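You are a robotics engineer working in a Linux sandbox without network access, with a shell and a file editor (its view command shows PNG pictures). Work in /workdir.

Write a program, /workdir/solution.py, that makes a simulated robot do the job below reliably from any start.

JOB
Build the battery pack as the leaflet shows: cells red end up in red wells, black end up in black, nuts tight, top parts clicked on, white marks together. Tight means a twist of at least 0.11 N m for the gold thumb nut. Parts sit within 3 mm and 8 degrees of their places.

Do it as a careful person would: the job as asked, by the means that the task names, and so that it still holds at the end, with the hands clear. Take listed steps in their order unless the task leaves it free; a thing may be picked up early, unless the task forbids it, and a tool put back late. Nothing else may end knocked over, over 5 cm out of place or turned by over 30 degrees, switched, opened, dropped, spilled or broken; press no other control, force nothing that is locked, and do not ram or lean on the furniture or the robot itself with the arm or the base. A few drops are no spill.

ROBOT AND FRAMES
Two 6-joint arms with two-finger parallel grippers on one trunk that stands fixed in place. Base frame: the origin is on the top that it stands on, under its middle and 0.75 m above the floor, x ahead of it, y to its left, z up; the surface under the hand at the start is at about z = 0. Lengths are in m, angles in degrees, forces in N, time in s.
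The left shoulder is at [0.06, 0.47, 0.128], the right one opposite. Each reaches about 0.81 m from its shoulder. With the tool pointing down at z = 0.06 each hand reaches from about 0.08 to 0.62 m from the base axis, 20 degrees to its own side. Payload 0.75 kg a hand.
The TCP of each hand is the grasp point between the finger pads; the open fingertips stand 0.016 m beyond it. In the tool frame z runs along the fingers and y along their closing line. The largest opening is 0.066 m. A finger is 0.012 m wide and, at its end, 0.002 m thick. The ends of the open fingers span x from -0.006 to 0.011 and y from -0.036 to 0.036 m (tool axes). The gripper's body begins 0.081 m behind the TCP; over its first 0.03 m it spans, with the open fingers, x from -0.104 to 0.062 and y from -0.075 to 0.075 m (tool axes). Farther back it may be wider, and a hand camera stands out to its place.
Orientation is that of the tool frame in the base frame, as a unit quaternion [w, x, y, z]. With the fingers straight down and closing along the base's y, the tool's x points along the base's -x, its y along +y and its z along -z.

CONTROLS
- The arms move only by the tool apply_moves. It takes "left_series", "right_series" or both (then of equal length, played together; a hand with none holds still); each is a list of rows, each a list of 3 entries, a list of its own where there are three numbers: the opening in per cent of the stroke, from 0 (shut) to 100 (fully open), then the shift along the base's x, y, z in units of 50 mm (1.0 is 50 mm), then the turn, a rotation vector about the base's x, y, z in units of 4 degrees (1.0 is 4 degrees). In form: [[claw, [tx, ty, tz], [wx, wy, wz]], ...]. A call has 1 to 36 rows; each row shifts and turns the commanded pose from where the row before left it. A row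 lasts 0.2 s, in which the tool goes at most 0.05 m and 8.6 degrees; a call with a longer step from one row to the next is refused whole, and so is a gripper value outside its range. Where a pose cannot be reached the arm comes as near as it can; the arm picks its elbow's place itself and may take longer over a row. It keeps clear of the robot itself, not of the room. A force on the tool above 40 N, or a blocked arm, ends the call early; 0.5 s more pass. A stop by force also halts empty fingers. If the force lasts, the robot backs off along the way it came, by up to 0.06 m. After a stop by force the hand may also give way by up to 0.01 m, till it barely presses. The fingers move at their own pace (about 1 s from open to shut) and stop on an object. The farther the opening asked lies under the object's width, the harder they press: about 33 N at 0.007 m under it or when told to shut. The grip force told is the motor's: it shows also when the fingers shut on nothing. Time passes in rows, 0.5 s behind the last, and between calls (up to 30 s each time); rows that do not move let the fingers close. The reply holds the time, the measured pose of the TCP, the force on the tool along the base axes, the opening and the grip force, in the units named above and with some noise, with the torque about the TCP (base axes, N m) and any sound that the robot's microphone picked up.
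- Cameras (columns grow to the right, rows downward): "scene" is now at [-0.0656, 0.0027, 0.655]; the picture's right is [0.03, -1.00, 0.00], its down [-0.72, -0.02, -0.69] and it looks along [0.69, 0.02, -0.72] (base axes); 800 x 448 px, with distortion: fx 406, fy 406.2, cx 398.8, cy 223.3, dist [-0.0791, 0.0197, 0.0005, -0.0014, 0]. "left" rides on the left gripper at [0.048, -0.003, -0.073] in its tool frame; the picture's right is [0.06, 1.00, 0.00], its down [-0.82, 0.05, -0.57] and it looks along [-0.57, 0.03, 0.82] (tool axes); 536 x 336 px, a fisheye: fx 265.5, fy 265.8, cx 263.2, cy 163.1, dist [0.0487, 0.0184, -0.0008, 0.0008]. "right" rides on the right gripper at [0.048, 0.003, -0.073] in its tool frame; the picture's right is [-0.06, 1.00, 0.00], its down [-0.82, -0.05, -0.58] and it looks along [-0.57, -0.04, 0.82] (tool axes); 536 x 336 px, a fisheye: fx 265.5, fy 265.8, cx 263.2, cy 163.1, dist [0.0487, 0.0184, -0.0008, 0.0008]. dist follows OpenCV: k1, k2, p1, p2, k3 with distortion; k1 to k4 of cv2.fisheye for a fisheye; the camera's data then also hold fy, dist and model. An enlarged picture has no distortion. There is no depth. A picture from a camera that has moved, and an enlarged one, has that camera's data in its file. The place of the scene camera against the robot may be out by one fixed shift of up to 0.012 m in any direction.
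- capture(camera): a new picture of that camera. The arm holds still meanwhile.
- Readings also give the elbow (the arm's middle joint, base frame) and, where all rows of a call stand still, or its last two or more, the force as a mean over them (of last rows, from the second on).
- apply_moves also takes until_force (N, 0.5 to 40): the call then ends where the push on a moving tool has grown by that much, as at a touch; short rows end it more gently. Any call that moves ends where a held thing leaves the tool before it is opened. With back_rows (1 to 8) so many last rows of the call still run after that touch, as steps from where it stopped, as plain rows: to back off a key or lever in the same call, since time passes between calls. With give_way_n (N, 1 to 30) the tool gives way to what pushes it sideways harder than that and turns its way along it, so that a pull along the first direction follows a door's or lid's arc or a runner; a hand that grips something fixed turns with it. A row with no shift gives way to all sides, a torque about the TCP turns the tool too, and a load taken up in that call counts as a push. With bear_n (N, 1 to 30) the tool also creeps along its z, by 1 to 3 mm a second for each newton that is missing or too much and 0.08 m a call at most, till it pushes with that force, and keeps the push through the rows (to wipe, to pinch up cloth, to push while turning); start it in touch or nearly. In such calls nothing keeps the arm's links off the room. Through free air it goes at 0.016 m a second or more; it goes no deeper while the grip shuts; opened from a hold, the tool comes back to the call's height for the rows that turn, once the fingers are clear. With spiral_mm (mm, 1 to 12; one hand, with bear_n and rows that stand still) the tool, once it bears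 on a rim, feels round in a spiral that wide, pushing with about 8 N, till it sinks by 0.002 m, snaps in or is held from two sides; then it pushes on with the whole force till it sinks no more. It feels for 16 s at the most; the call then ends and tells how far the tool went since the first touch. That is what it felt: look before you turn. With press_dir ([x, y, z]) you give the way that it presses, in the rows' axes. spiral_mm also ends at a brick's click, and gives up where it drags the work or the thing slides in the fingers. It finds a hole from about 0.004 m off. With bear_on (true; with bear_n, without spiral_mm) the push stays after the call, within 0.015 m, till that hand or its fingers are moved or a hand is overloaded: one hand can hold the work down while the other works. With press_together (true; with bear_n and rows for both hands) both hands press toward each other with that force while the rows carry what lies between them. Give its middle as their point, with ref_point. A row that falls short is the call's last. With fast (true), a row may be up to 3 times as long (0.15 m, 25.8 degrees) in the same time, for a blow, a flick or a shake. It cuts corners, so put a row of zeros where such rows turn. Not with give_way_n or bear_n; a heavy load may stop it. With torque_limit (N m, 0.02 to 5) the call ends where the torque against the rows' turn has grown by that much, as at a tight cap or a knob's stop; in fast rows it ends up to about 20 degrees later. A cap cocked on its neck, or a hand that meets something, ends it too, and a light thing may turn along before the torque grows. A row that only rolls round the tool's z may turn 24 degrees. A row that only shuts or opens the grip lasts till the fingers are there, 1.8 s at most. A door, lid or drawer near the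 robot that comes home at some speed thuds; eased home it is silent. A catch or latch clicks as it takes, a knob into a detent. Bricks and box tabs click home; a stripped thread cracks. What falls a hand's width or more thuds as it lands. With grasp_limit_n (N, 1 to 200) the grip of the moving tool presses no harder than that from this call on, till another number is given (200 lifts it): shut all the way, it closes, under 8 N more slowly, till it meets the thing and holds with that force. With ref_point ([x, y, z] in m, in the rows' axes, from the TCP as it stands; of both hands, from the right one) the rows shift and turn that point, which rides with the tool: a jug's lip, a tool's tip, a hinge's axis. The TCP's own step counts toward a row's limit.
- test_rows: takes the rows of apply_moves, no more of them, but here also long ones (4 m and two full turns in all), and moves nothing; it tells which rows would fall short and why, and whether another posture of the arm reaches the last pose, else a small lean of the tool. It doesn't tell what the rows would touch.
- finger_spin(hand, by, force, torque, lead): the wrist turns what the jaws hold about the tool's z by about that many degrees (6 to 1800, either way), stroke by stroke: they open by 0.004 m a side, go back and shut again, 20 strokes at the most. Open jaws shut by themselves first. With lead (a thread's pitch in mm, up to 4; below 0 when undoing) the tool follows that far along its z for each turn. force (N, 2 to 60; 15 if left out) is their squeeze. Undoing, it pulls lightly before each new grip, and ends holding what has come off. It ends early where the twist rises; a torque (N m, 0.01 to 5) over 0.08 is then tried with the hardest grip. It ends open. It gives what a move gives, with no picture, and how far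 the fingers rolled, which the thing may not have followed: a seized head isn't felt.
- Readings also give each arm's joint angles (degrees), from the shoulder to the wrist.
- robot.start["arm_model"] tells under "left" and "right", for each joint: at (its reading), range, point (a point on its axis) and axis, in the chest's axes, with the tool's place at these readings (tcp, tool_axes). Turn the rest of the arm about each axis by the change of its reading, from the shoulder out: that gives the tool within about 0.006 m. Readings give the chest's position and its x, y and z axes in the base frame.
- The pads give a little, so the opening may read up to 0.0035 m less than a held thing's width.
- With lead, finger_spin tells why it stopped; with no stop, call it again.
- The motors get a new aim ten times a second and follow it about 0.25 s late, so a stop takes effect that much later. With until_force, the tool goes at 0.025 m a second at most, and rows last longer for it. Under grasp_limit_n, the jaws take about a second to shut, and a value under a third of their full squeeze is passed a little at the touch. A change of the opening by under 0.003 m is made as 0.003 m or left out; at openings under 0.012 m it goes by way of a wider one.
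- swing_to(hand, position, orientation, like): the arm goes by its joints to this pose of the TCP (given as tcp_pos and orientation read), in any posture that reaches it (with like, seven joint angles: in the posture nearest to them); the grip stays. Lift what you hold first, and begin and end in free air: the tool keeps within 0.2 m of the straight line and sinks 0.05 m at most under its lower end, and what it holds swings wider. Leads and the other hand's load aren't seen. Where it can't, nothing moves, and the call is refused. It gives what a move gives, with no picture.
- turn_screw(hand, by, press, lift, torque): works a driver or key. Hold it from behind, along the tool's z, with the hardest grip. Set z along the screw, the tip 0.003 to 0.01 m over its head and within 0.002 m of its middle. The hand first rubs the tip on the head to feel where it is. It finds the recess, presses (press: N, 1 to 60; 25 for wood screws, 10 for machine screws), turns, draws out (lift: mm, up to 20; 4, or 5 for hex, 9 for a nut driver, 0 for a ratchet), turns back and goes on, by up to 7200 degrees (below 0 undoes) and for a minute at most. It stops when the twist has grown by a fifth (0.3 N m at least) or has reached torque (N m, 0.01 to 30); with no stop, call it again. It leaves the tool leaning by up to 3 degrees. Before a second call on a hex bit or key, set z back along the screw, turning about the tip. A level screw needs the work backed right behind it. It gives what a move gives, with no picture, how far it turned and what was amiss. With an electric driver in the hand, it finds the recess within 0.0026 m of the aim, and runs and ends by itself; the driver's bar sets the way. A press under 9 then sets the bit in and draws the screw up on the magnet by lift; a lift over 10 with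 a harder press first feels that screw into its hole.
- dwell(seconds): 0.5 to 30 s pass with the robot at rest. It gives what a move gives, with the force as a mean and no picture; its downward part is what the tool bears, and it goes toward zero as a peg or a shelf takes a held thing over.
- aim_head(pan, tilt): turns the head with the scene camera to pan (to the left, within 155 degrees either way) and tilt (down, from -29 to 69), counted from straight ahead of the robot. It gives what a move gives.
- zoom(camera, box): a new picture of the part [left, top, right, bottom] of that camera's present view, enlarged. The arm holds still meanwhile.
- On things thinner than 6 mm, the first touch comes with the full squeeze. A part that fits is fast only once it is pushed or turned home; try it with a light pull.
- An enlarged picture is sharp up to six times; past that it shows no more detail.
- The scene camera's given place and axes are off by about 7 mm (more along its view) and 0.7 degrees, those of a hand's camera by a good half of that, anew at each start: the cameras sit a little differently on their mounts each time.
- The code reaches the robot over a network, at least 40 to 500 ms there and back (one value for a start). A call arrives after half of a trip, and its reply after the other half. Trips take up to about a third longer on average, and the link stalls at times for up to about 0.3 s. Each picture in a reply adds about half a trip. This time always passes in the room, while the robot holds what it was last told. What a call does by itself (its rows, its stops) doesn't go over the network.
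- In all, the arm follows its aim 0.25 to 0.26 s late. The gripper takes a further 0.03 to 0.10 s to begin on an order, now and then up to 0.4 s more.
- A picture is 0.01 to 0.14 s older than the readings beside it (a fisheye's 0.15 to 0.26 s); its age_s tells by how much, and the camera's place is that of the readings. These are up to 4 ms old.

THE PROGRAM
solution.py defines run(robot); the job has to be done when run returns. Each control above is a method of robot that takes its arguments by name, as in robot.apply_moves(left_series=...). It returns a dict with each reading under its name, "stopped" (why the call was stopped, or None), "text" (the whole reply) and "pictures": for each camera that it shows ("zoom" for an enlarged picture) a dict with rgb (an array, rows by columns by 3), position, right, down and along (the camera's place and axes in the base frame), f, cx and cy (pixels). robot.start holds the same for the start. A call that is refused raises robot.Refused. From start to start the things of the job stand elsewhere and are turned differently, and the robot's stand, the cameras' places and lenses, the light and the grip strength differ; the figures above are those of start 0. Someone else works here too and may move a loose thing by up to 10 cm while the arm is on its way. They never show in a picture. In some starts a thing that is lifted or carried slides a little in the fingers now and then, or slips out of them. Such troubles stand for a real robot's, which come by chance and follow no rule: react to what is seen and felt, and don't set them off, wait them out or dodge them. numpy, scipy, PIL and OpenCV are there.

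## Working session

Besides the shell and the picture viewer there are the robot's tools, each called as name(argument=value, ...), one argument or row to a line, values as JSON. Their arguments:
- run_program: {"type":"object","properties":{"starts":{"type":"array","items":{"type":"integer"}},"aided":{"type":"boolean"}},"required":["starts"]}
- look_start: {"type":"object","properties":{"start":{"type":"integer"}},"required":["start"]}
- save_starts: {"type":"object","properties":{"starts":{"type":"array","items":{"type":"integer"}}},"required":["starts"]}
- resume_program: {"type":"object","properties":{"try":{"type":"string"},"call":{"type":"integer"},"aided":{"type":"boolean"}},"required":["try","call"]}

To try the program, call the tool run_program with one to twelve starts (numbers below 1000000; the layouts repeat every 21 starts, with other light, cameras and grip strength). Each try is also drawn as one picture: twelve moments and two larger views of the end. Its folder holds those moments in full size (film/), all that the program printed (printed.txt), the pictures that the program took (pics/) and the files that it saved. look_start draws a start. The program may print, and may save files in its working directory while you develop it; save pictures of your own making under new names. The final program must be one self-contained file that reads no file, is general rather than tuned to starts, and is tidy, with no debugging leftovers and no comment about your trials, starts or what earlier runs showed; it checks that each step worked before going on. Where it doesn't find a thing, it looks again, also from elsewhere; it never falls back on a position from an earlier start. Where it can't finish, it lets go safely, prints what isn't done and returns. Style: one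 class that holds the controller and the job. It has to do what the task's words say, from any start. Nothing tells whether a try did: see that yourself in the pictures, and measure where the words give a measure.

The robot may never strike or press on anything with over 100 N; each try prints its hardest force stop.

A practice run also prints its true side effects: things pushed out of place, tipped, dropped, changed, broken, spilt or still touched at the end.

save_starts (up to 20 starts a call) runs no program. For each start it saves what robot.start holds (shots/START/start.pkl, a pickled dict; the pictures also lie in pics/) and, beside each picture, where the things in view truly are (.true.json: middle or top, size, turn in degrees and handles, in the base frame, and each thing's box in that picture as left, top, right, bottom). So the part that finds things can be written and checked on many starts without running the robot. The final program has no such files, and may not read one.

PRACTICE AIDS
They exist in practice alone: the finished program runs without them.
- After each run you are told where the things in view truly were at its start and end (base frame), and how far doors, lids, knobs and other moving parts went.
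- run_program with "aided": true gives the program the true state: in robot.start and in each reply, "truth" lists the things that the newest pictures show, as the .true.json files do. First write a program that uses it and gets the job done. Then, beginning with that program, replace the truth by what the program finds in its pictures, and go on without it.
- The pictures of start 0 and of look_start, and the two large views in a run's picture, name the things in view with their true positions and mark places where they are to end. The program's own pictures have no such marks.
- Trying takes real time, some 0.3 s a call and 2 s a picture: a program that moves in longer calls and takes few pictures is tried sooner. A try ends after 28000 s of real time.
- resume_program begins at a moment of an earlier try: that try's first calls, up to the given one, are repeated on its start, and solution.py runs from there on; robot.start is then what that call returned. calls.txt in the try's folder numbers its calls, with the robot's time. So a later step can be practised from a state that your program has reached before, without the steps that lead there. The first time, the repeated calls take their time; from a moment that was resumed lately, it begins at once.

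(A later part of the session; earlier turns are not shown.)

View /workdir/v/a.png

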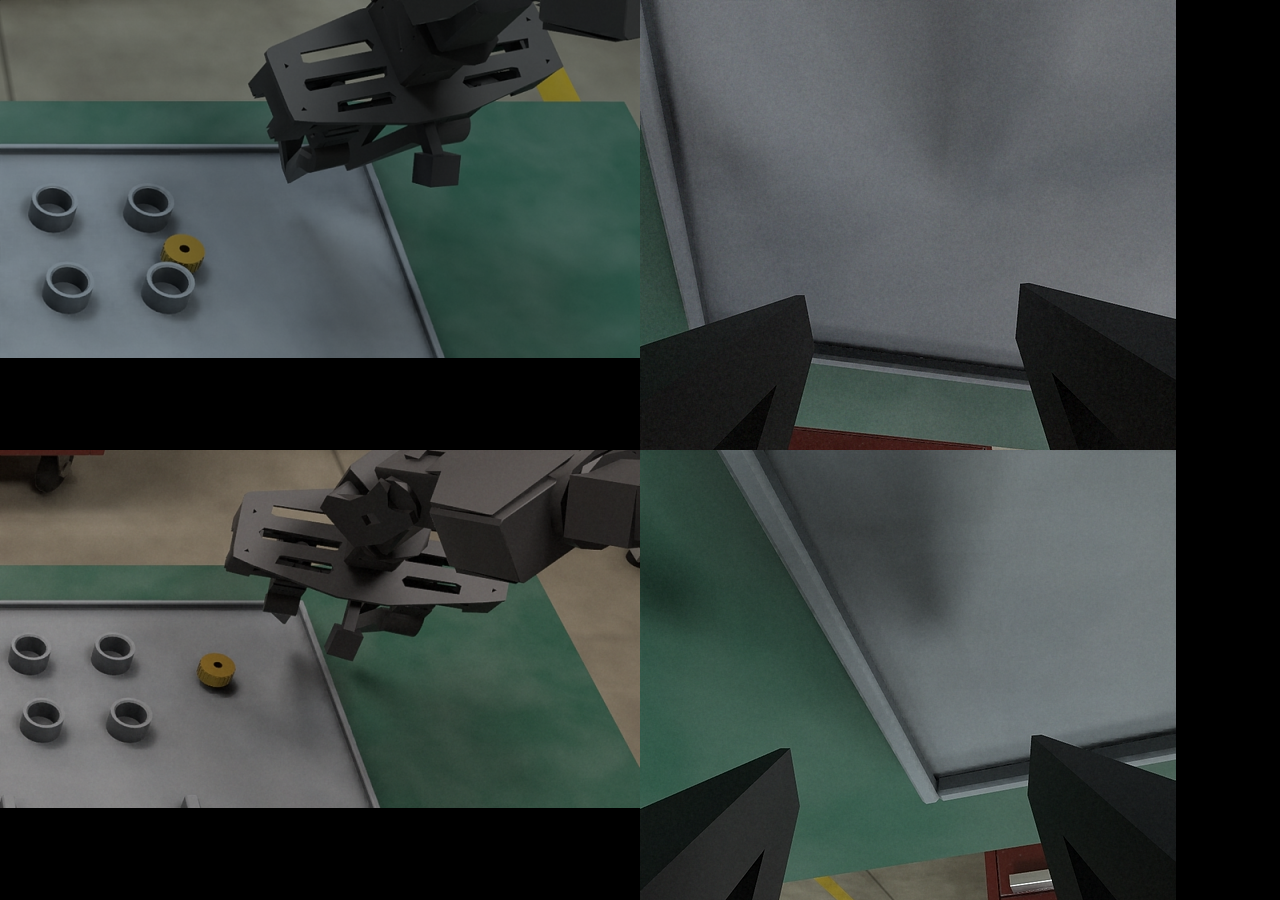

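```bash
cd /workdir && wc -l src/*.py && cat src/00* 2>/dev/null; cat src/10_geometry.py src/20_arm.py
```

```text
  297 src/10_geometry.py
  171 src/20_arm.py
  129 src/25_parts.py
  282 src/30_vision.py
   93 src/35_search.py
  426 src/40_class.py
  400 src/45_handling.py
  133 src/50_job.py
 1931 total
"""Builds the six-cell battery pack with two arms, guided by models of the parts fitted to the pictures.

Lengths are in mm and angles in degrees; a pose is a 4 x 4 matrix.
"""
import itertools
from types import SimpleNamespace as Record

import cv2
import numpy as np
from scipy.linalg import block_diag
from scipy.spatial import ConvexHull
from scipy.spatial.transform import Rotation

norm, inverse = np.linalg.norm, np.linalg.inv
X, Y, Z = np.eye(3)


# ---------------------------------------------------------------- geometry

def unit(v):
    return v / (norm(v, axis=-1, keepdims=True) + 1e-12)


def turn(vector):
    """The rotation matrix of a rotation vector in degrees."""
    return cv2.Rodrigues(np.radians(np.asarray(vector, float)))[0]


def turn_vector(R):
    return Rotation.from_matrix(R).as_rotvec(degrees=True)


def pose(p=(0, 0, 0), R=None):
    T = np.eye(4)
    T[:3, 3] = p
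    if R is not None:
        T[:3, :3] = R
    return T


def place(T, points):
    """Points carried by a pose, or by each pose of a stack."""
    shift = T[..., None, :3, 3] if T.ndim > 2 else T[:3, 3]
    return np.asarray(points, float) @ np.swapaxes(T[..., :3, :3], -1, -2) + shift


def hinge(axis, degrees, at=(0, 0, 0)):
    """The poses at a point that are turned by one or many angles about axis 0, 1 or 2."""
    a = np.radians(degrees)
    T = np.tile(pose(at), np.shape(a) + (1, 1))
    i, j = (axis + 1) % 3, (axis + 2) % 3
    T[..., i, i] = T[..., j, j] = np.cos(a)
    T[..., j, i], T[..., i, j] = np.sin(a), -np.sin(a)
    return T


def shifted(T, by):
    return pose(by) @ T


def about(point, vector):
    """The motion that turns about a point."""
    R = turn(vector)
    return pose(point - R @ point, R)


def angle(a, b):
    return np.degrees(np.arccos(np.clip(unit(a) @ unit(b), -1, 1)))


def wrap(degrees, period=360):
    return (degrees + period / 2) % period - period / 2


def heading(v):
    return np.degrees(np.arctan2(v[1], v[0]))


def turn_onto(a, b):
    """The rotation vector that takes direction a to direction b."""
    return unit(np.cross(a, b)) * angle(a, b)


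def twist_between(A, B):
    """The shift and the rotation vector that take pose A to pose B."""
    return np.r_[B[:3, 3] - A[:3, 3], turn_vector(B[:3, :3] @ A[:3, :3].T)]


def twisted(T, twist):
    return pose(T[:3, 3] + twist[:3], turn(twist[3:]) @ T[:3, :3])


def between(A, B, share):
    return twisted(A, share * twist_between(A, B))


def apart(A, B):
    """The distance and the angle between two poses."""
    return norm(twist_between(A, B).reshape(2, 3), axis=1)


def tool(azimuth, lean):
    """A tool orientation whose fingers close level and lean from straight down toward an azimuth."""
    return turn(azimuth * Z) @ turn(-lean * Y) @ np.diag([-1.0, 1, -1])


def around(centre, half):
    """The corners of a box about a point."""
    return np.array(centre) + np.array(list(itertools.product((-1, 1), repeat=3))) * half


def ramp(value, low, high):
    return np.clip((value - low) / (high - low), 0, 1)


# ---------------------------------------------------------------- solids

RED, ORANGE, GOLD, YELLOW, GREEN, TEAL, BLUE, WHITE, BLACK, GREY, STEEL, MAT, ANY = range(13)
BRIGHTNESS = np.array([1, 1, 1, 1, 1, 1, 1, 2.2, 0.25, 1, 1, 1, 1])


def box(colour, x, y, z, half_x, half_y):
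    """A box about x, y that spans the pair of heights z."""
    return 'box', (x - half_x, y - half_y, z[0], x + half_x, y + half_y, z[1], colour)


def tube(colour, x, y, z, radius, bore=0):
    """An upright cylinder or tube about x, y that spans the pair of heights z."""
    return 'tube', (x, y, z[0], z[1], radius, bore, colour)


def hull(colour, corners):
    return 'hull', (np.array(corners, float), colour)


def frame(colour, x, y, z, half_x, half_y, wall):
    """The four walls of a rectangular socket."""
    return ([box(colour, x + s * (half_x - wall / 2), y, z, wall / 2, half_y) for s in (-1, 1)]
            + [box(colour, x, y + s * (half_y - wall / 2), z, half_x, wall / 2) for s in (-1, 1)])


def solid(*pieces):
    """A shape made of boxes, tubes and convex hulls, with points and tangents along its edges."""
    shape = Record(boxes=np.array([p for k, p in pieces if k == 'box'], float).reshape(-1, 7),
                   tubes=np.array([p for k, p in pieces if k == 'tube'], float).reshape(-1, 7), hulls=[])
    lines, points, tangents = [], [], []
    for b in shape.boxes:
        corners = np.array(list(itertools.product(*zip(b[:3], b[3:6]))))
        lines += [corners[[i, i | bit]] for i in range(8) for bit in (1, 2, 4) if not i & bit]
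    for corners, colour in (p for k, p in pieces if k == 'hull'):
        faces = ConvexHull(corners)
        shape.hulls.append((np.unique(faces.equations.round(6), axis=0), colour))
        lines += [corners[list(pair)] for pair in
                  sorted({pair for face in faces.simplices for pair in itertools.combinations(sorted(face), 2)})]
    for a, b in lines:
        n = int(np.clip(norm(b - a) / 2.37, 2, 40))
        points.append(a + np.outer((np.arange(n) + 0.7) / (n + 0.4), b - a))
        tangents.append(np.tile(unit(b - a), (n, 1)))
    a = np.linspace(0, 2 * np.pi, 32, endpoint=False)
    for x, y, low, high, radius, bore, _ in shape.tubes:
        for r, z in itertools.product((radius, bore) if bore else (radius,), (low, high)):
            points.append(np.c_[x + r * np.cos(a), y + r * np.sin(a), z + 0 * a])
            tangents.append(np.c_[-np.sin(a), np.cos(a), 0 * a])
    shape.points, shape.tangents = np.vstack(points), np.vstack(tangents)
    shape.low, shape.high = shape.points.min(0), shape.points.max(0)
    shape.middle, shape.radius = (shape.low + shape.high) / 2, norm(shape.high - shape.low) / 2
    return shape


def thinned(points, spacing):
    return points[np.unique(points // spacing, axis=0, return_index=True)[1]]


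def skin(shape, spacing):
    """Points spread over the surface of a shape made of boxes."""
    points = []
    for b in shape.boxes:
        lines = [np.linspace(low, high, int((high - low) / spacing) + 2) for low, high in zip(b[:3], b[3:6])]
        grid = np.stack(np.meshgrid(*lines), -1).reshape(-1, 3)
        points.append(grid[((grid == b[:3]) | (grid == b[3:6])).any(1)])
    return np.vstack(points)


def body(shape, T, **more):
    return Record(shape=shape, T=T, **more)


def middle(thing):
    return place(thing.T, thing.shape.middle)


def gaps(points, bodies, within=40):
    """How far each point lies from the nearest of the bodies, up to a limit."""
    flat = points.reshape(-1, 3)
    nearest = np.full(len(flat), float(within))
    low, high = flat.min(0), flat.max(0)
    for thing in bodies:
        if norm(middle(thing) - np.clip(middle(thing), low, high)) < thing.shape.radius + within:
            local = place(inverse(thing.T), flat)
            near = np.flatnonzero(((local > thing.shape.low - within) & (local < thing.shape.high + within)).all(1))
            nearest[near] = np.minimum(nearest[near], distance_to(thing.shape, local[near]))
    return nearest.reshape(points.shape[:-1])


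def outline(shape, eye):
    """The shape's edge points and tangents, with the flanks of its cylinders as seen from the eye."""
    points, tangents = [shape.points], [shape.tangents]
    share = np.linspace(0.08, 0.92, 12)
    for x, y, low, high, radius, _, _ in shape.tubes:
        distance = np.hypot(eye[0] - x, eye[1] - y)
        if distance > radius and high - low > 2:
            for side in (-1, 1):
                a = np.arctan2(eye[1] - y, eye[0] - x) + side * np.arccos(radius / distance)
                foot = [x + 1.002 * radius * np.cos(a), y + 1.002 * radius * np.sin(a), low]
                points.append(foot + np.outer(share * (high - low), Z))
                tangents.append(np.tile(Z, (len(share), 1)))
    return np.vstack(points), np.vstack(tangents)


def distance_to(shape, points):
    """How far points in the shape's frame lie outside it."""
    nearest = np.full(len(points), np.inf)
    for b in shape.boxes:
        beyond = np.maximum(b[:3] - points, points - b[3:6])
        nearest = np.minimum(nearest, norm(np.maximum(beyond, 0), axis=1) + np.minimum(beyond.max(1), 0))
    for x, y, low, high, radius, bore, _ in shape.tubes:
        out = np.hypot(points[:, 0] - x, points[:, 1] - y)
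        side = np.maximum(out - radius, bore - out) if bore else out - radius
        end = np.maximum(low - points[:, 2], points[:, 2] - high)
        outside = np.hypot(np.maximum(side, 0), np.maximum(end, 0))
        nearest = np.minimum(nearest, outside + np.minimum(np.maximum(side, end), 0))
    for planes, _ in shape.hulls:
        nearest = np.minimum(nearest, (points @ planes[:, :3].T + planes[:, 3]).max(1))
    return nearest


def cast_shape(shape, eye, rays):
    """Depth, colour and normal where rays from the eye first meet the shape, all in its own frame."""
    rays = np.where(np.abs(rays) < 1e-9, 1e-9, rays)
    depth, colour, normal = np.full(len(rays), np.inf), np.full(len(rays), ANY), np.zeros(rays.shape)
    rows = np.arange(len(rays))

    def take(t, colours, normals_of):
        k = t.argmin(1)
        hit = t[rows, k] < depth
        depth[hit], colour[hit] = t[rows, k][hit], colours[k[hit]]
        normal[hit] = normals_of(rows[hit], k[hit])

    if len(shape.boxes):
        a, b = ((shape.boxes[:, i:i + 3] - eye) / rays[:, None] for i in (0, 3))
        enter, leave = np.minimum(a, b), np.maximum(a, b).min(2)
        first = enter.max(2)
        take(np.where((first < leave) & (first > 0), first, np.inf), shape.boxes[:, 6],
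             lambda i, k: -np.sign(rays[i]) * np.eye(3)[enter[i, k].argmax(1)])
    if len(shape.tubes):
        t = shape.tubes
        off = eye[:2] - t[:, :2]
        flat = (rays[:, :2] ** 2).sum(1)[:, None]
        nearest = -(rays[:, :2] @ off.T) / flat
        miss = (off ** 2).sum(1) - nearest ** 2 * flat
        outer, inner = (np.sqrt(np.maximum(t[:, i] ** 2 - miss, 0) / flat) for i in (4, 5))
        a, b = ((t[:, i] - eye[2]) / rays[:, 2:] for i in (2, 3))
        cap = np.minimum(a, b)
        first, leave = np.maximum(cap, nearest - outer), np.minimum(np.maximum(a, b), nearest + outer)
        in_bore = np.abs(first - nearest) < inner
        first = np.where(in_bore, nearest + inner, first)

        def tube_normals(i, k):
            wall = unit(off[k] + first[i, k, None] * rays[i, :2]) * np.where(in_bore[i, k], -1, 1)[:, None]
            return np.where((first[i, k] == cap[i, k])[:, None], -np.sign(rays[i]) * Z, np.c_[wall, 0 * i])

        take(np.where((first < leave) & (first > 0), first, np.inf), t[:, 6], tube_normals)
    for planes, paint in shape.hulls:
        slope = rays @ planes[:, :3].T
        cross = -(planes[:, :3] @ eye + planes[:, 3]) / np.where(slope == 0, 1e-12, slope)
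        enter = np.where(slope < 0, cross, -np.inf)
        first, leave = enter.max(1), np.where(slope < 0, np.inf, cross).min(1)
        take(np.where((first < leave) & (first > 0), first, np.inf)[:, None], np.array([paint]),
             lambda i, k: planes[enter[i].argmax(1), :3])
    return depth, colour, normal


def cast(bodies, eye, rays):
    """Depth, colour, normal and index of the body that each unit ray from the eye meets first."""
    depth, colour = np.full(len(rays), np.inf), np.full(len(rays), ANY)
    normal, which = np.zeros(rays.shape), np.full(len(rays), -1)
    for index, thing in enumerate(bodies):
        to_middle = middle(thing) - eye
        near = np.flatnonzero(to_middle @ to_middle - (rays @ to_middle) ** 2 < thing.shape.radius ** 2)
        if len(near):
            d, c, n = cast_shape(thing.shape, place(inverse(thing.T), eye), rays[near] @ thing.T[:3, :3])
            front = d < depth[near]
            i = near[front]
            depth[i], colour[i], normal[i], which[i] = d[front], c[front], n[front] @ thing.T[:3, :3].T, index
    return depth, colour, normal, which


# ---------------------------------------------------------------- the arms

UPPER_ARM, FOREARM, HAND = np.array([59.55, 0, 300]), 300, 200
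JOINT_LOW = np.array([-170, -100, 17, -150, 8, -168])
JOINT_HIGH = np.array([170, 66, 165, 150, 120, 168])
JOINT_AXES = (2, 1, 1, 2, 1, 2)
FRICTION = np.array([0.12, 0.55, 0.25, 0.08, 0.1, 0.1])
STIFFNESS = np.radians([43, 265, 227, 78, 37, 10.4]) * 1000
LINK_WEIGHTS = np.array([[0, 0, 0], [1, 0.3, 0.4], [0, 0.7, 0], [0, 0, 0.4], [0, 0, 0.2], [0, 0, 0]])
PASSING_ERROR = np.repeat([0.8, 0.2], 3)
ERROR_SPREAD = np.r_[0.8, 0.8, 0.8, 2.5, 2.5, 2.5,    # joint offsets
                     10, 10, 2,                       # place of the shoulder
                     [0.4] * 6,                       # sag that the motors do not sense
                     1, 1,                            # lengths of the upper arm and the forearm
                     [0.7] * 3, [0.4] * 3,            # place of the fingers on the wrist
                     PASSING_ERROR]                   # what holds only near the present pose
FULL_OPENING = 66
TIP = np.array([3.0, 0, 16])
BLOCKED = 1000.0


def joint_frames(shoulder, q):
    """The frames of the six joints and of the tool, for one or many sets of joint angles."""
    frames = [hinge(2, q[..., 0], shoulder)]
    for k, (axis, at) in enumerate([(1, 0 * Z), (1, UPPER_ARM), (2, FOREARM * Z), (1, 0 * Z), (2, 0 * Z)], 1):
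        frames.append(frames[-1] @ hinge(axis, q[..., k], at))
    return frames + [frames[-1] @ pose(HAND * Z)]


def tool_pose(shoulder, q):
    return joint_frames(shoulder, q)[-1]


def joint_angles(shoulder, T):
    """The joint angles for one or many tool poses; a pose too far off gives an elbow angle out of range."""
    wrist = T[..., :3, 3] - HAND * T[..., :3, 2] - shoulder
    upper, kink = norm(UPPER_ARM), np.arctan2(UPPER_ARM[0], UPPER_ARM[2])
    bend = np.arccos(np.clip(((wrist ** 2).sum(-1) - upper ** 2 - FOREARM ** 2) / (2 * upper * FOREARM), -1, 1))
    waist = np.arctan2(wrist[..., 1], wrist[..., 0])
    lift = (np.arctan2(norm(wrist[..., :2], axis=-1), wrist[..., 2]) - kink
            - np.arctan2(FOREARM * np.sin(bend), upper + FOREARM * np.cos(bend)))
    forearm = hinge(2, np.degrees(waist)) @ hinge(1, np.degrees(lift + bend + kink))
    M = np.swapaxes(forearm, -1, -2) @ T
    return np.degrees(np.stack([waist, lift, bend + kink, np.arctan2(M[..., 1, 2], M[..., 0, 2]),
                                np.arccos(np.clip(M[..., 2, 2], -1, 1)), np.arctan2(M[..., 2, 1], -M[..., 2, 0])], -1))


def joint_room(q):
    return np.minimum(q - JOINT_LOW, JOINT_HIGH - q).min(-1)


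def jacobian(shoulder, q, point=None):
    """The shift of a point (the TCP if none is given) and the turn of the tool for one degree of each joint."""
    *frames, T = joint_frames(shoulder, q)
    axes = np.array([F[:3, axis] for F, axis in zip(frames, JOINT_AXES)])
    levers = (T[:3, 3] if point is None else point) - np.array([F[:3, 3] for F in frames])
    return np.vstack([np.radians(np.cross(axes, levers)).T, axes.T])


def sag(q):
    """How far each joint hangs behind its command under the weight of the arm."""
    frames = joint_frames(0 * Z, q)
    axes = np.array([F[:3, axis] for F, axis in zip(frames, JOINT_AXES)])
    links = np.array([frames[1][:3, :3] @ unit(UPPER_ARM), frames[2][:3, 2], frames[6][:3, 2]])
    return (LINK_WEIGHTS * (axes @ np.cross(links, Z).T)).sum(1)


def error_map(arm, read):
    """How the true pose of a hand moves with each of the arm's unknown errors (see ERROR_SPREAD)."""
    q = read + arm.errors[:6]
    frames, J = joint_frames(arm.shoulder, q), jacobian(arm.shoulder, q)
    stretch = np.vstack([np.c_[frames[1][:3, 2], frames[2][:3, 2]], np.zeros((3, 2))])
    R = frames[-1][:3, :3]
    return np.hstack([J, np.eye(6)[:, :3], J * sag(q), stretch, block_diag(R, R), np.eye(6)])


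def true_pose(arm, read):
    """Where a hand truly is at these joint readings, by what is known of the arm's errors."""
    return twisted(tool_pose(arm.shoulder, read + arm.errors[:6]), error_map(arm, read)[:, 6:] @ arm.errors[6:])


def reading_for(arm, T):
    """The joint readings at which a hand truly is at a pose."""
    wanted = joint_angles(arm.base, T)
    read = wanted - arm.errors[:6]
    for _ in range(2):
        read = read + wrap(wanted - joint_angles(arm.base, true_pose(arm, read)))
    return read


def finger(side, sections):
    return hull(BLACK, [(x, side * y, z) for z, xs, ys in sections for x in xs for y in ys])


FINGER_SECTIONS = [(16, (-2, 8), (0, 1.6)), (-30, (-19.2, 16.9), (4.8, 22.3)), (-80, (-28, 28), (8, 32))]
FINGERTIPS = [solid(finger(side, FINGER_SECTIONS[:2])) for side in (1, -1)]
FINGER_ROOTS = [solid(finger(side, FINGER_SECTIONS[1:])) for side in (1, -1)]
PALM = solid(box(BLACK, 4, 0, (-110, -81), 30, 75), box(BLACK, 50, 0, (-95, -66), 14, 14),
             box(BLACK, -5, 0, (-150, -110), 32, 27), box(BLACK, -72, 0, (-156, -100), 34, 24))
PALM_CORNERS = PALM.points[ConvexHull(PALM.points).vertices]
LINKS = [(1, solid(box(BLACK, 0, 0, (60, 300), 20, 20), box(BLACK, 30, 0, (275, 325), 52, 46))),
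         (2, solid(hull(BLACK, np.vstack([around([0, 0, 13], [13, 54, 26]), around([0, 0, 76], [13, 22, 1])])),
                   box(BLACK, 0, 0, (76, 200), 13, 22))),
         (3, solid(box(BLACK, 0, 0, (-100, 15), 24, 32), box(BLACK, 0, 0, (-100, -55), 24, 42))),
         (4, solid(box(BLACK, 0, 0, (-15, 60), 24, 38)))]

for piece, least, ample in ([(tip, 0.4, 3) for tip in FINGERTIPS] + [(root, 1.5, 10) for root in FINGER_ROOTS]
                            + [(PALM, 4, 20)] + [(link, 6, 35) for _, link in LINKS]):
    piece.least, piece.ample, piece.probes = least, ample, thinned(piece.points, ample / 2 + 1)


def arm_bodies(base, T, opening):
    """The two fingertips, the roots of the fingers, the palm and the links of an arm whose hand is at T."""
    frames = joint_frames(base, joint_angles(base, T))
    jaws = [T @ pose(side * opening / 2 * Y) for side in (1, -1, 1, -1)]
    return ([body(shape, jaw) for shape, jaw in zip(FINGERTIPS + FINGER_ROOTS, jaws)] + [body(PALM, T)]
            + [body(shape, frames[k]) for k, shape in LINKS])


def crowding(movers, obstacles, berth=0):
    """A cost that grows as moving bodies come near the obstacles, and is BLOCKED where they come too near.

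    Each body wants the room that is ample for it, or the berth if that is wider.
    """
    cost = 0
    for mover in movers:
        shape, room = mover.shape, max(mover.shape.ample, berth)
        distances = norm(obstacles.middles - middle(mover), axis=1) - obstacles.radii
        near = [thing for thing, distance in zip(obstacles.bodies, distances) if distance < shape.radius + room]
        gap = min(gaps(place(mover.T, shape.probes), near, room).min(), gaps(obstacles.points, [mover], room).min())
        if gap < shape.least:
            return BLOCKED
        cost += 4 * ((room - gap) / (room - shape.least)) ** 2
    return cost


def obstacle_set(bodies):
    return Record(bodies=bodies, middles=np.array([middle(thing) for thing in bodies]),
                  radii=np.array([thing.shape.radius for thing in bodies]),
                  points=thinned(np.vstack([place(thing.T, thing.shape.points) for thing in bodies]), 4))


def posture_cost(arm, T, bend=34):
    """How ill each of many hand poses suits an arm; BLOCKED where it is below the bench or leaves no bend in the elbow."""
    q = joint_angles(arm.base, T) - arm.errors[:6]
    room = np.minimum(joint_room(q), 0.8 * (q[..., 2] - bend))
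    lowest = place(T, PALM_CORNERS)[..., 2].min(-1)
    cost = (3 * ramp(room, 25, 3) ** 2 + 0.4 * (1 + T[..., 2, 2]) / 0.3 + 0.3 * (q[..., 5] / 150) ** 2
            + 0.3 * (q[..., 3] / 90) ** 2 + 4 * ramp(lowest, 30, 9) ** 2)
    return np.where((room > 3) & (lowest > 9) & (np.abs(q[..., 0]) < 100), cost, BLOCKED)


def cheapest_chain(steps):
    """The cost and the stops of the cheapest way to take one leg of each step.

    A leg is a pair of sites with the same grasps, and it starts at the pose at which the leg before it ended.
    """
    value, trail, stops = np.zeros(1), [], []
    for legs in steps:
        taken = [value[:, None] + first.least for first, _ in legs]
        given = [before.min(0) + last.least + 6 for before, (_, last) in zip(taken, legs)]
        value = np.min([after.min(1) for after in given], axis=0)
        trail.append((legs, taken, given))
    spot = value.argmin()
    for legs, taken, given in reversed(trail):
        k = np.argmin([after[spot].min() for after in given])
        hold = given[k][spot].argmin()
        origin = taken[k][:, hold].argmin()
        stops[:0] = [(site, (at, site.cost[at, :, hold].argmin(), hold)) for site, at in zip(legs[k], (origin, spot))]
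        spot = origin
    return value.min(), stops
```

```bash
cd /workdir && cat src/25_parts.py
```

```text
# ---------------------------------------------------------------- the kit

WELLS = [(x, y, RED if (x > 0) == (y == 0) else BLACK) for x in (16.5, -16.5) for y in (38, 0, -38)]
POSTS = (78, -78)
TRAY_FLOOR, WELL_FLOOR, SPACER_SEAT, LINK_SEAT, COVER_SEAT, STUD_TOP = 5, 12, 56, 71, 93, 107
CELL_LENGTH, COVER_FACE = 65, 6
NUT_OPENING, SWING_STEP = 36, 7.5
STUD_AT, SOCKET_AT, FRAME_AT = (12, 40), (-12, 16), (0, -27)

HOLDER = solid(*[tube(colour, x, y, (WELL_FLOOR, 26), 13.45, 9.6) for x, y, colour in WELLS],
               *[tube(WHITE, x, y, (WELL_FLOOR - 0.2, WELL_FLOOR + 0.1), 6) for x, y, _ in WELLS],
               *[tube(BLACK, 0, y, (WELL_FLOOR, SPACER_SEAT), 8.3) for y in POSTS],
               *[tube(BLACK, 0, y, (SPACER_SEAT, COVER_SEAT), 5) for y in POSTS],
               *[tube(STEEL, 0, y, (COVER_SEAT, STUD_TOP), 2.4) for y in POSTS],
               box(YELLOW, 34.3, 75.2, (WELL_FLOOR, 20), 7.6, 9), box(WHITE, 38, 0, (WELL_FLOOR, 12.2), 4.6, 35))
HOLDER_PLATE = solid(box(GREY, 0, 0, (0, WELL_FLOOR), 45, 95))
FITTINGS = [*frame(GREY, 0, 0, (0, 4.4), 140, 420, 3.8),
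            *[tube(GREY, x, y, (0, 14), 12.9, 10.5) for x in (25, 85) for y in (-170, -225, -280)],
            *[box(GREY, -75, -250 + y, (0, 11.5), 34.7, 3.7) for y in (-55, 55)],
            *[box(GREY, -80, 250 + y, (0, 11.5), 32.5, 3.7) for y in (-55, 55)],
            box(GREY, 0, 250, (0, 8.4), 5.5, 17)]
TRAY, TRAY_FITTINGS = solid(box(GREY, 0, 0, (-TRAY_FLOOR, 0), 140, 420), *FITTINGS), solid(*FITTINGS)
BENCH = solid(box(MAT, -150, 0, (-TRAY_FLOOR - 30, -TRAY_FLOOR), 340, 700))

LEAFLET_FOOT = solid(box(STEEL, 0, 0, (0, 2), 96, 210))
LEAFLET_SHEET = solid(hull(WHITE, [(x + dx, y, z + 0.6 * dx) for x, z in ((96, 4), (-54, 265)) for dx in (0, -3)
                                   for y in (-210, 210)]))
LEAFLET_RIBS = solid(hull(ANY, [(x, y, z) for x, z in ((90, 2), (-85, 2), (-25, 200)) for y in (-128, 128)]))

UPRIGHT, INVERTED, ON_SIDE, ON_EDGE = np.eye(3), turn(180 * X), turn(90 * Y), turn(90 * X)
SPINS = np.arange(0, 360, 15)
LEANS = np.arange(-175, 181, 5)


def grasp(T, width, cost=0.0, skew=0):
    """A hand's pose in the frame of a part; the span is what the jaws meet, which is wider where they come askew."""
    span = (width + 10 * abs(np.sin(np.radians(skew)))) / np.cos(np.radians(skew))
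    return Record(T=T, width=width, cost=cost, skew=skew, span=span)


def grasps(point, width, azimuths, cost=0.0, leans=LEANS, deeper=0.0, higher=0.0):
    """Grasps with the fingertips' middle at a point of the part, for each azimuth and lean of the tool.

    A leaning tool goes so much deeper and higher, which keeps the fingertips' corners well placed.
    """
    found = []
    for azimuth, lean in itertools.product(azimuths, leans):
        slant = np.sin(np.radians(lean))
        ahead = deeper * slant * turn(azimuth * Z) @ X + higher * abs(slant) * Z
        found.append(grasp(pose(point + ahead, tool(azimuth, lean)) @ pose(-TIP), width, cost))
    return found


def kind(name, shape, colours, spins, rests, holds, gates, push):
    """A kind of part.

    colours mark it in a picture, spins are the turns that leave it alike and rests its ways to lie;
    gates are the heights over its seat at which it meets something, and push is the force that seats it.
    """
    shape.least, shape.ample, shape.probes = 3, 25, thinned(shape.points, 6)
    return Record(name=name, shape=shape, colours=colours, spins=hinge(2, np.array(spins)), rests=rests,
                  grasps=holds, gates=gates, push=push)


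FROM_ABOVE, FROM_BELOW = LEANS[np.abs(LEANS) <= 90], LEANS[np.abs(LEANS) >= 90]
ALONG_X, ALONG_Y = (0, 180), (90, 270)

CELL = kind('cell', solid(tube(BLACK, 0, 0, (0, 11.3), 9), tube(TEAL, 0, 0, (11.3, 52.7), 9),
                          tube(RED, 0, 0, (52.7, CELL_LENGTH), 9), tube(STEEL, 0, 0, (CELL_LENGTH, 65.2), 4.2)),
            [TEAL], SPINS, [UPRIGHT, INVERTED, ON_SIDE],
            [hold for depth, cost in ((15, 0), (10, 1)) for z, leans in ((65 - depth, FROM_ABOVE), (depth, FROM_BELOW))
             for hold in grasps(z * Z, 18, [0], cost, leans, 2.5)], [14], 10)
SPACER = kind('spacer frame', solid(*[tube(WHITE, x, y, (0, 10), 12.85, 9.6) for x, y, _ in WELLS],
                                    *[tube(WHITE, 0, y, (0, 10), 10.5, 5.6) for y in POSTS],
                                    box(WHITE, 0, 0, (0, 10), 4, 70),
                                    *[box(WHITE, x, y, (3, 10), 2.6, 8) for x in (-16.5, 16.5) for y in (-19, 19)]),
              [WHITE], (0, 180), [UPRIGHT],
              [hold for y in (0, 38, -38) for hold in grasps(np.array([0, y, 3]), 58.7, ALONG_Y, abs(y) / 20, FROM_ABOVE, 2)] +
              grasps(np.array([0, -78, 3]), 21, range(30, 151, 15), 4, FROM_ABOVE, 2) +
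              grasps(np.array([0, -78, 3]), 21, range(210, 331, 15), 4, FROM_ABOVE, 2), [37, 21], 6)
LINK = kind('link', solid(*[tube(ORANGE, x, 0, (0, 10), 12.45) for x in (-16.5, 16.5)],
                          box(ORANGE, 0, 0, (7, 10), 16.5, 9), box(ORANGE, 0, 0, (10, 22), 16, 5.9)),
            [ORANGE], (0, 180), [UPRIGHT, INVERTED, ON_EDGE],
            grasps(np.array([0, 0, 15]), 12, [0], 0, FROM_ABOVE) +
            grasps(np.array([0, 0, 15.5]), 32, [90], 0.5, FROM_ABOVE, 1) +
            grasps(np.array([0, 0, 5]), 58, [90], 2, LEANS), [7], 8)
COVER = kind('cover', solid(box(BLUE, 0, 0, (1.8, COVER_FACE), 27.8, 91.9),
                            *[tube(BLACK, 0, y, (5.9, 6.05), 3.3) for y in POSTS],
                            tube(YELLOW, *STUD_AT, (6, 15.3), 5.4), box(GREEN, *SOCKET_AT, (6, 14), 5.4, 17.1),
                            *frame(BLACK, *FRAME_AT, (6, 11.3), 12.8, 20.8, 2.4),
                            box(WHITE, 17.1, FRAME_AT[1], (6, 6.2), 2.2, 6)),
             [BLUE], (0,), [UPRIGHT, INVERTED],
             [hold for y, aside in ((0, 0), (30, 2), (-30, 2), (55, 5), (-55, 5)) for z, shallow in ((0, 0), (2.8, 2))
              for hold in grasps(np.array([0, y, z]), 56, ALONG_Y, aside + shallow, FROM_ABOVE, 0, 5)], [14], 5)
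NUT = kind('nut', solid(tube(GOLD, 0, 0, (0, 5), 6.3), tube(GOLD, 0, 0, (5, 14), 11),
                        tube(BLACK, 0, 0, (-0.05, 14.05), 2.7)),
           [GOLD], SPINS, [UPRIGHT, turn(45 * Y), INVERTED, ON_SIDE], grasps(np.array([0, 0, 8]), 22, [0], 0, LEANS, 2), [8.5], 3)
CAP = kind('cap', solid(tube(YELLOW, 0, 0, (0, 15.5), 8.8)),
           [GOLD], SPINS, [UPRIGHT, ON_SIDE], grasps(np.array([0, 0, 8]), 17.6, [0], 0, LEANS, 2), [9.5], 28)
FUSE = kind('fuse', solid(box(GREEN, 0, 0, (9.8, 28), 3.8, 14), box(GREEN, 0, 0, (28, 31), 4.9, 14.6),
                          *[box(WHITE, 0, y, (0, 9.8), 0.4, 4.1) for y in (-8.5, 8.5)]),
            [GREEN], (0, 180), [turn(86 * Y), UPRIGHT],
            [hold for z in (19, 23) for hold in grasps(np.array([0, 0, z]), 28, [0], z / 4 - 4.25, LEANS)] +
            grasps(np.array([0, 0, 18]), 8, [90], 0, FROM_ABOVE), [8], 28)
MODULE = kind('module', solid(box(BLACK, 0, 0, (0, 10.2), 9.9, 18.1), box(RED, 0, 0, (10.2, 12), 12.55, 20.05),
                              *[box(BLACK, -3, y, (12, 12.4), 5.3, 4.1) for y in (-12, 0, 12)],
                              box(WHITE, 9.9, 0, (12, 12.2), 2.1, 7)),
              [RED], (0,), [UPRIGHT, INVERTED],
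              grasps(np.array([0, 0, 9.5]), 25, ALONG_Y, 0, LEANS) +
              grasps(np.array([0, 0, 9.5]), 40, ALONG_X, 0.3, LEANS), [5.5], 28)
BASE = kind('holder', HOLDER, [RED], (0,), [UPRIGHT], [], [], 0)
KIT = [(COVER, 1), (CELL, 6), (SPACER, 1), (LINK, 3), (FUSE, 1), (MODULE, 1), (NUT, 2), (CAP, 1)]


def target_place(name, kind, at, R=UPRIGHT, on=None):
    """A place of the pack, in the frame of the holder or of the part that it lies on."""
    return Record(name=name, kind=kind, T=pose(at, R), on=on)


PLACES = ([target_place('a cell in a red well', CELL, [x, y, WELL_FLOOR]) for x, y, colour in WELLS if colour == RED]
          + [target_place('a cell in a black well', CELL, [x, y, WELL_FLOOR + CELL_LENGTH], INVERTED)
             for x, y, colour in WELLS if colour == BLACK]
          + [target_place('the spacer frame', SPACER, [0, 0, SPACER_SEAT])]
          + [target_place('a link', LINK, [0, y, LINK_SEAT]) for y in (-38, 0, 38)]
          + [target_place('the cover', COVER, [0, 0, COVER_SEAT])]
          + [target_place('a thumb nut', NUT, [0, y, COVER_SEAT + COVER_FACE]) for y in POSTS]
          + [target_place('the balance module', MODULE, [*FRAME_AT, COVER_FACE], on=COVER),
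             target_place('the fuse', FUSE, [*SOCKET_AT, COVER_FACE], on=COVER),
             target_place('the dust cap', CAP, [*STUD_AT, COVER_FACE], on=COVER)])
```

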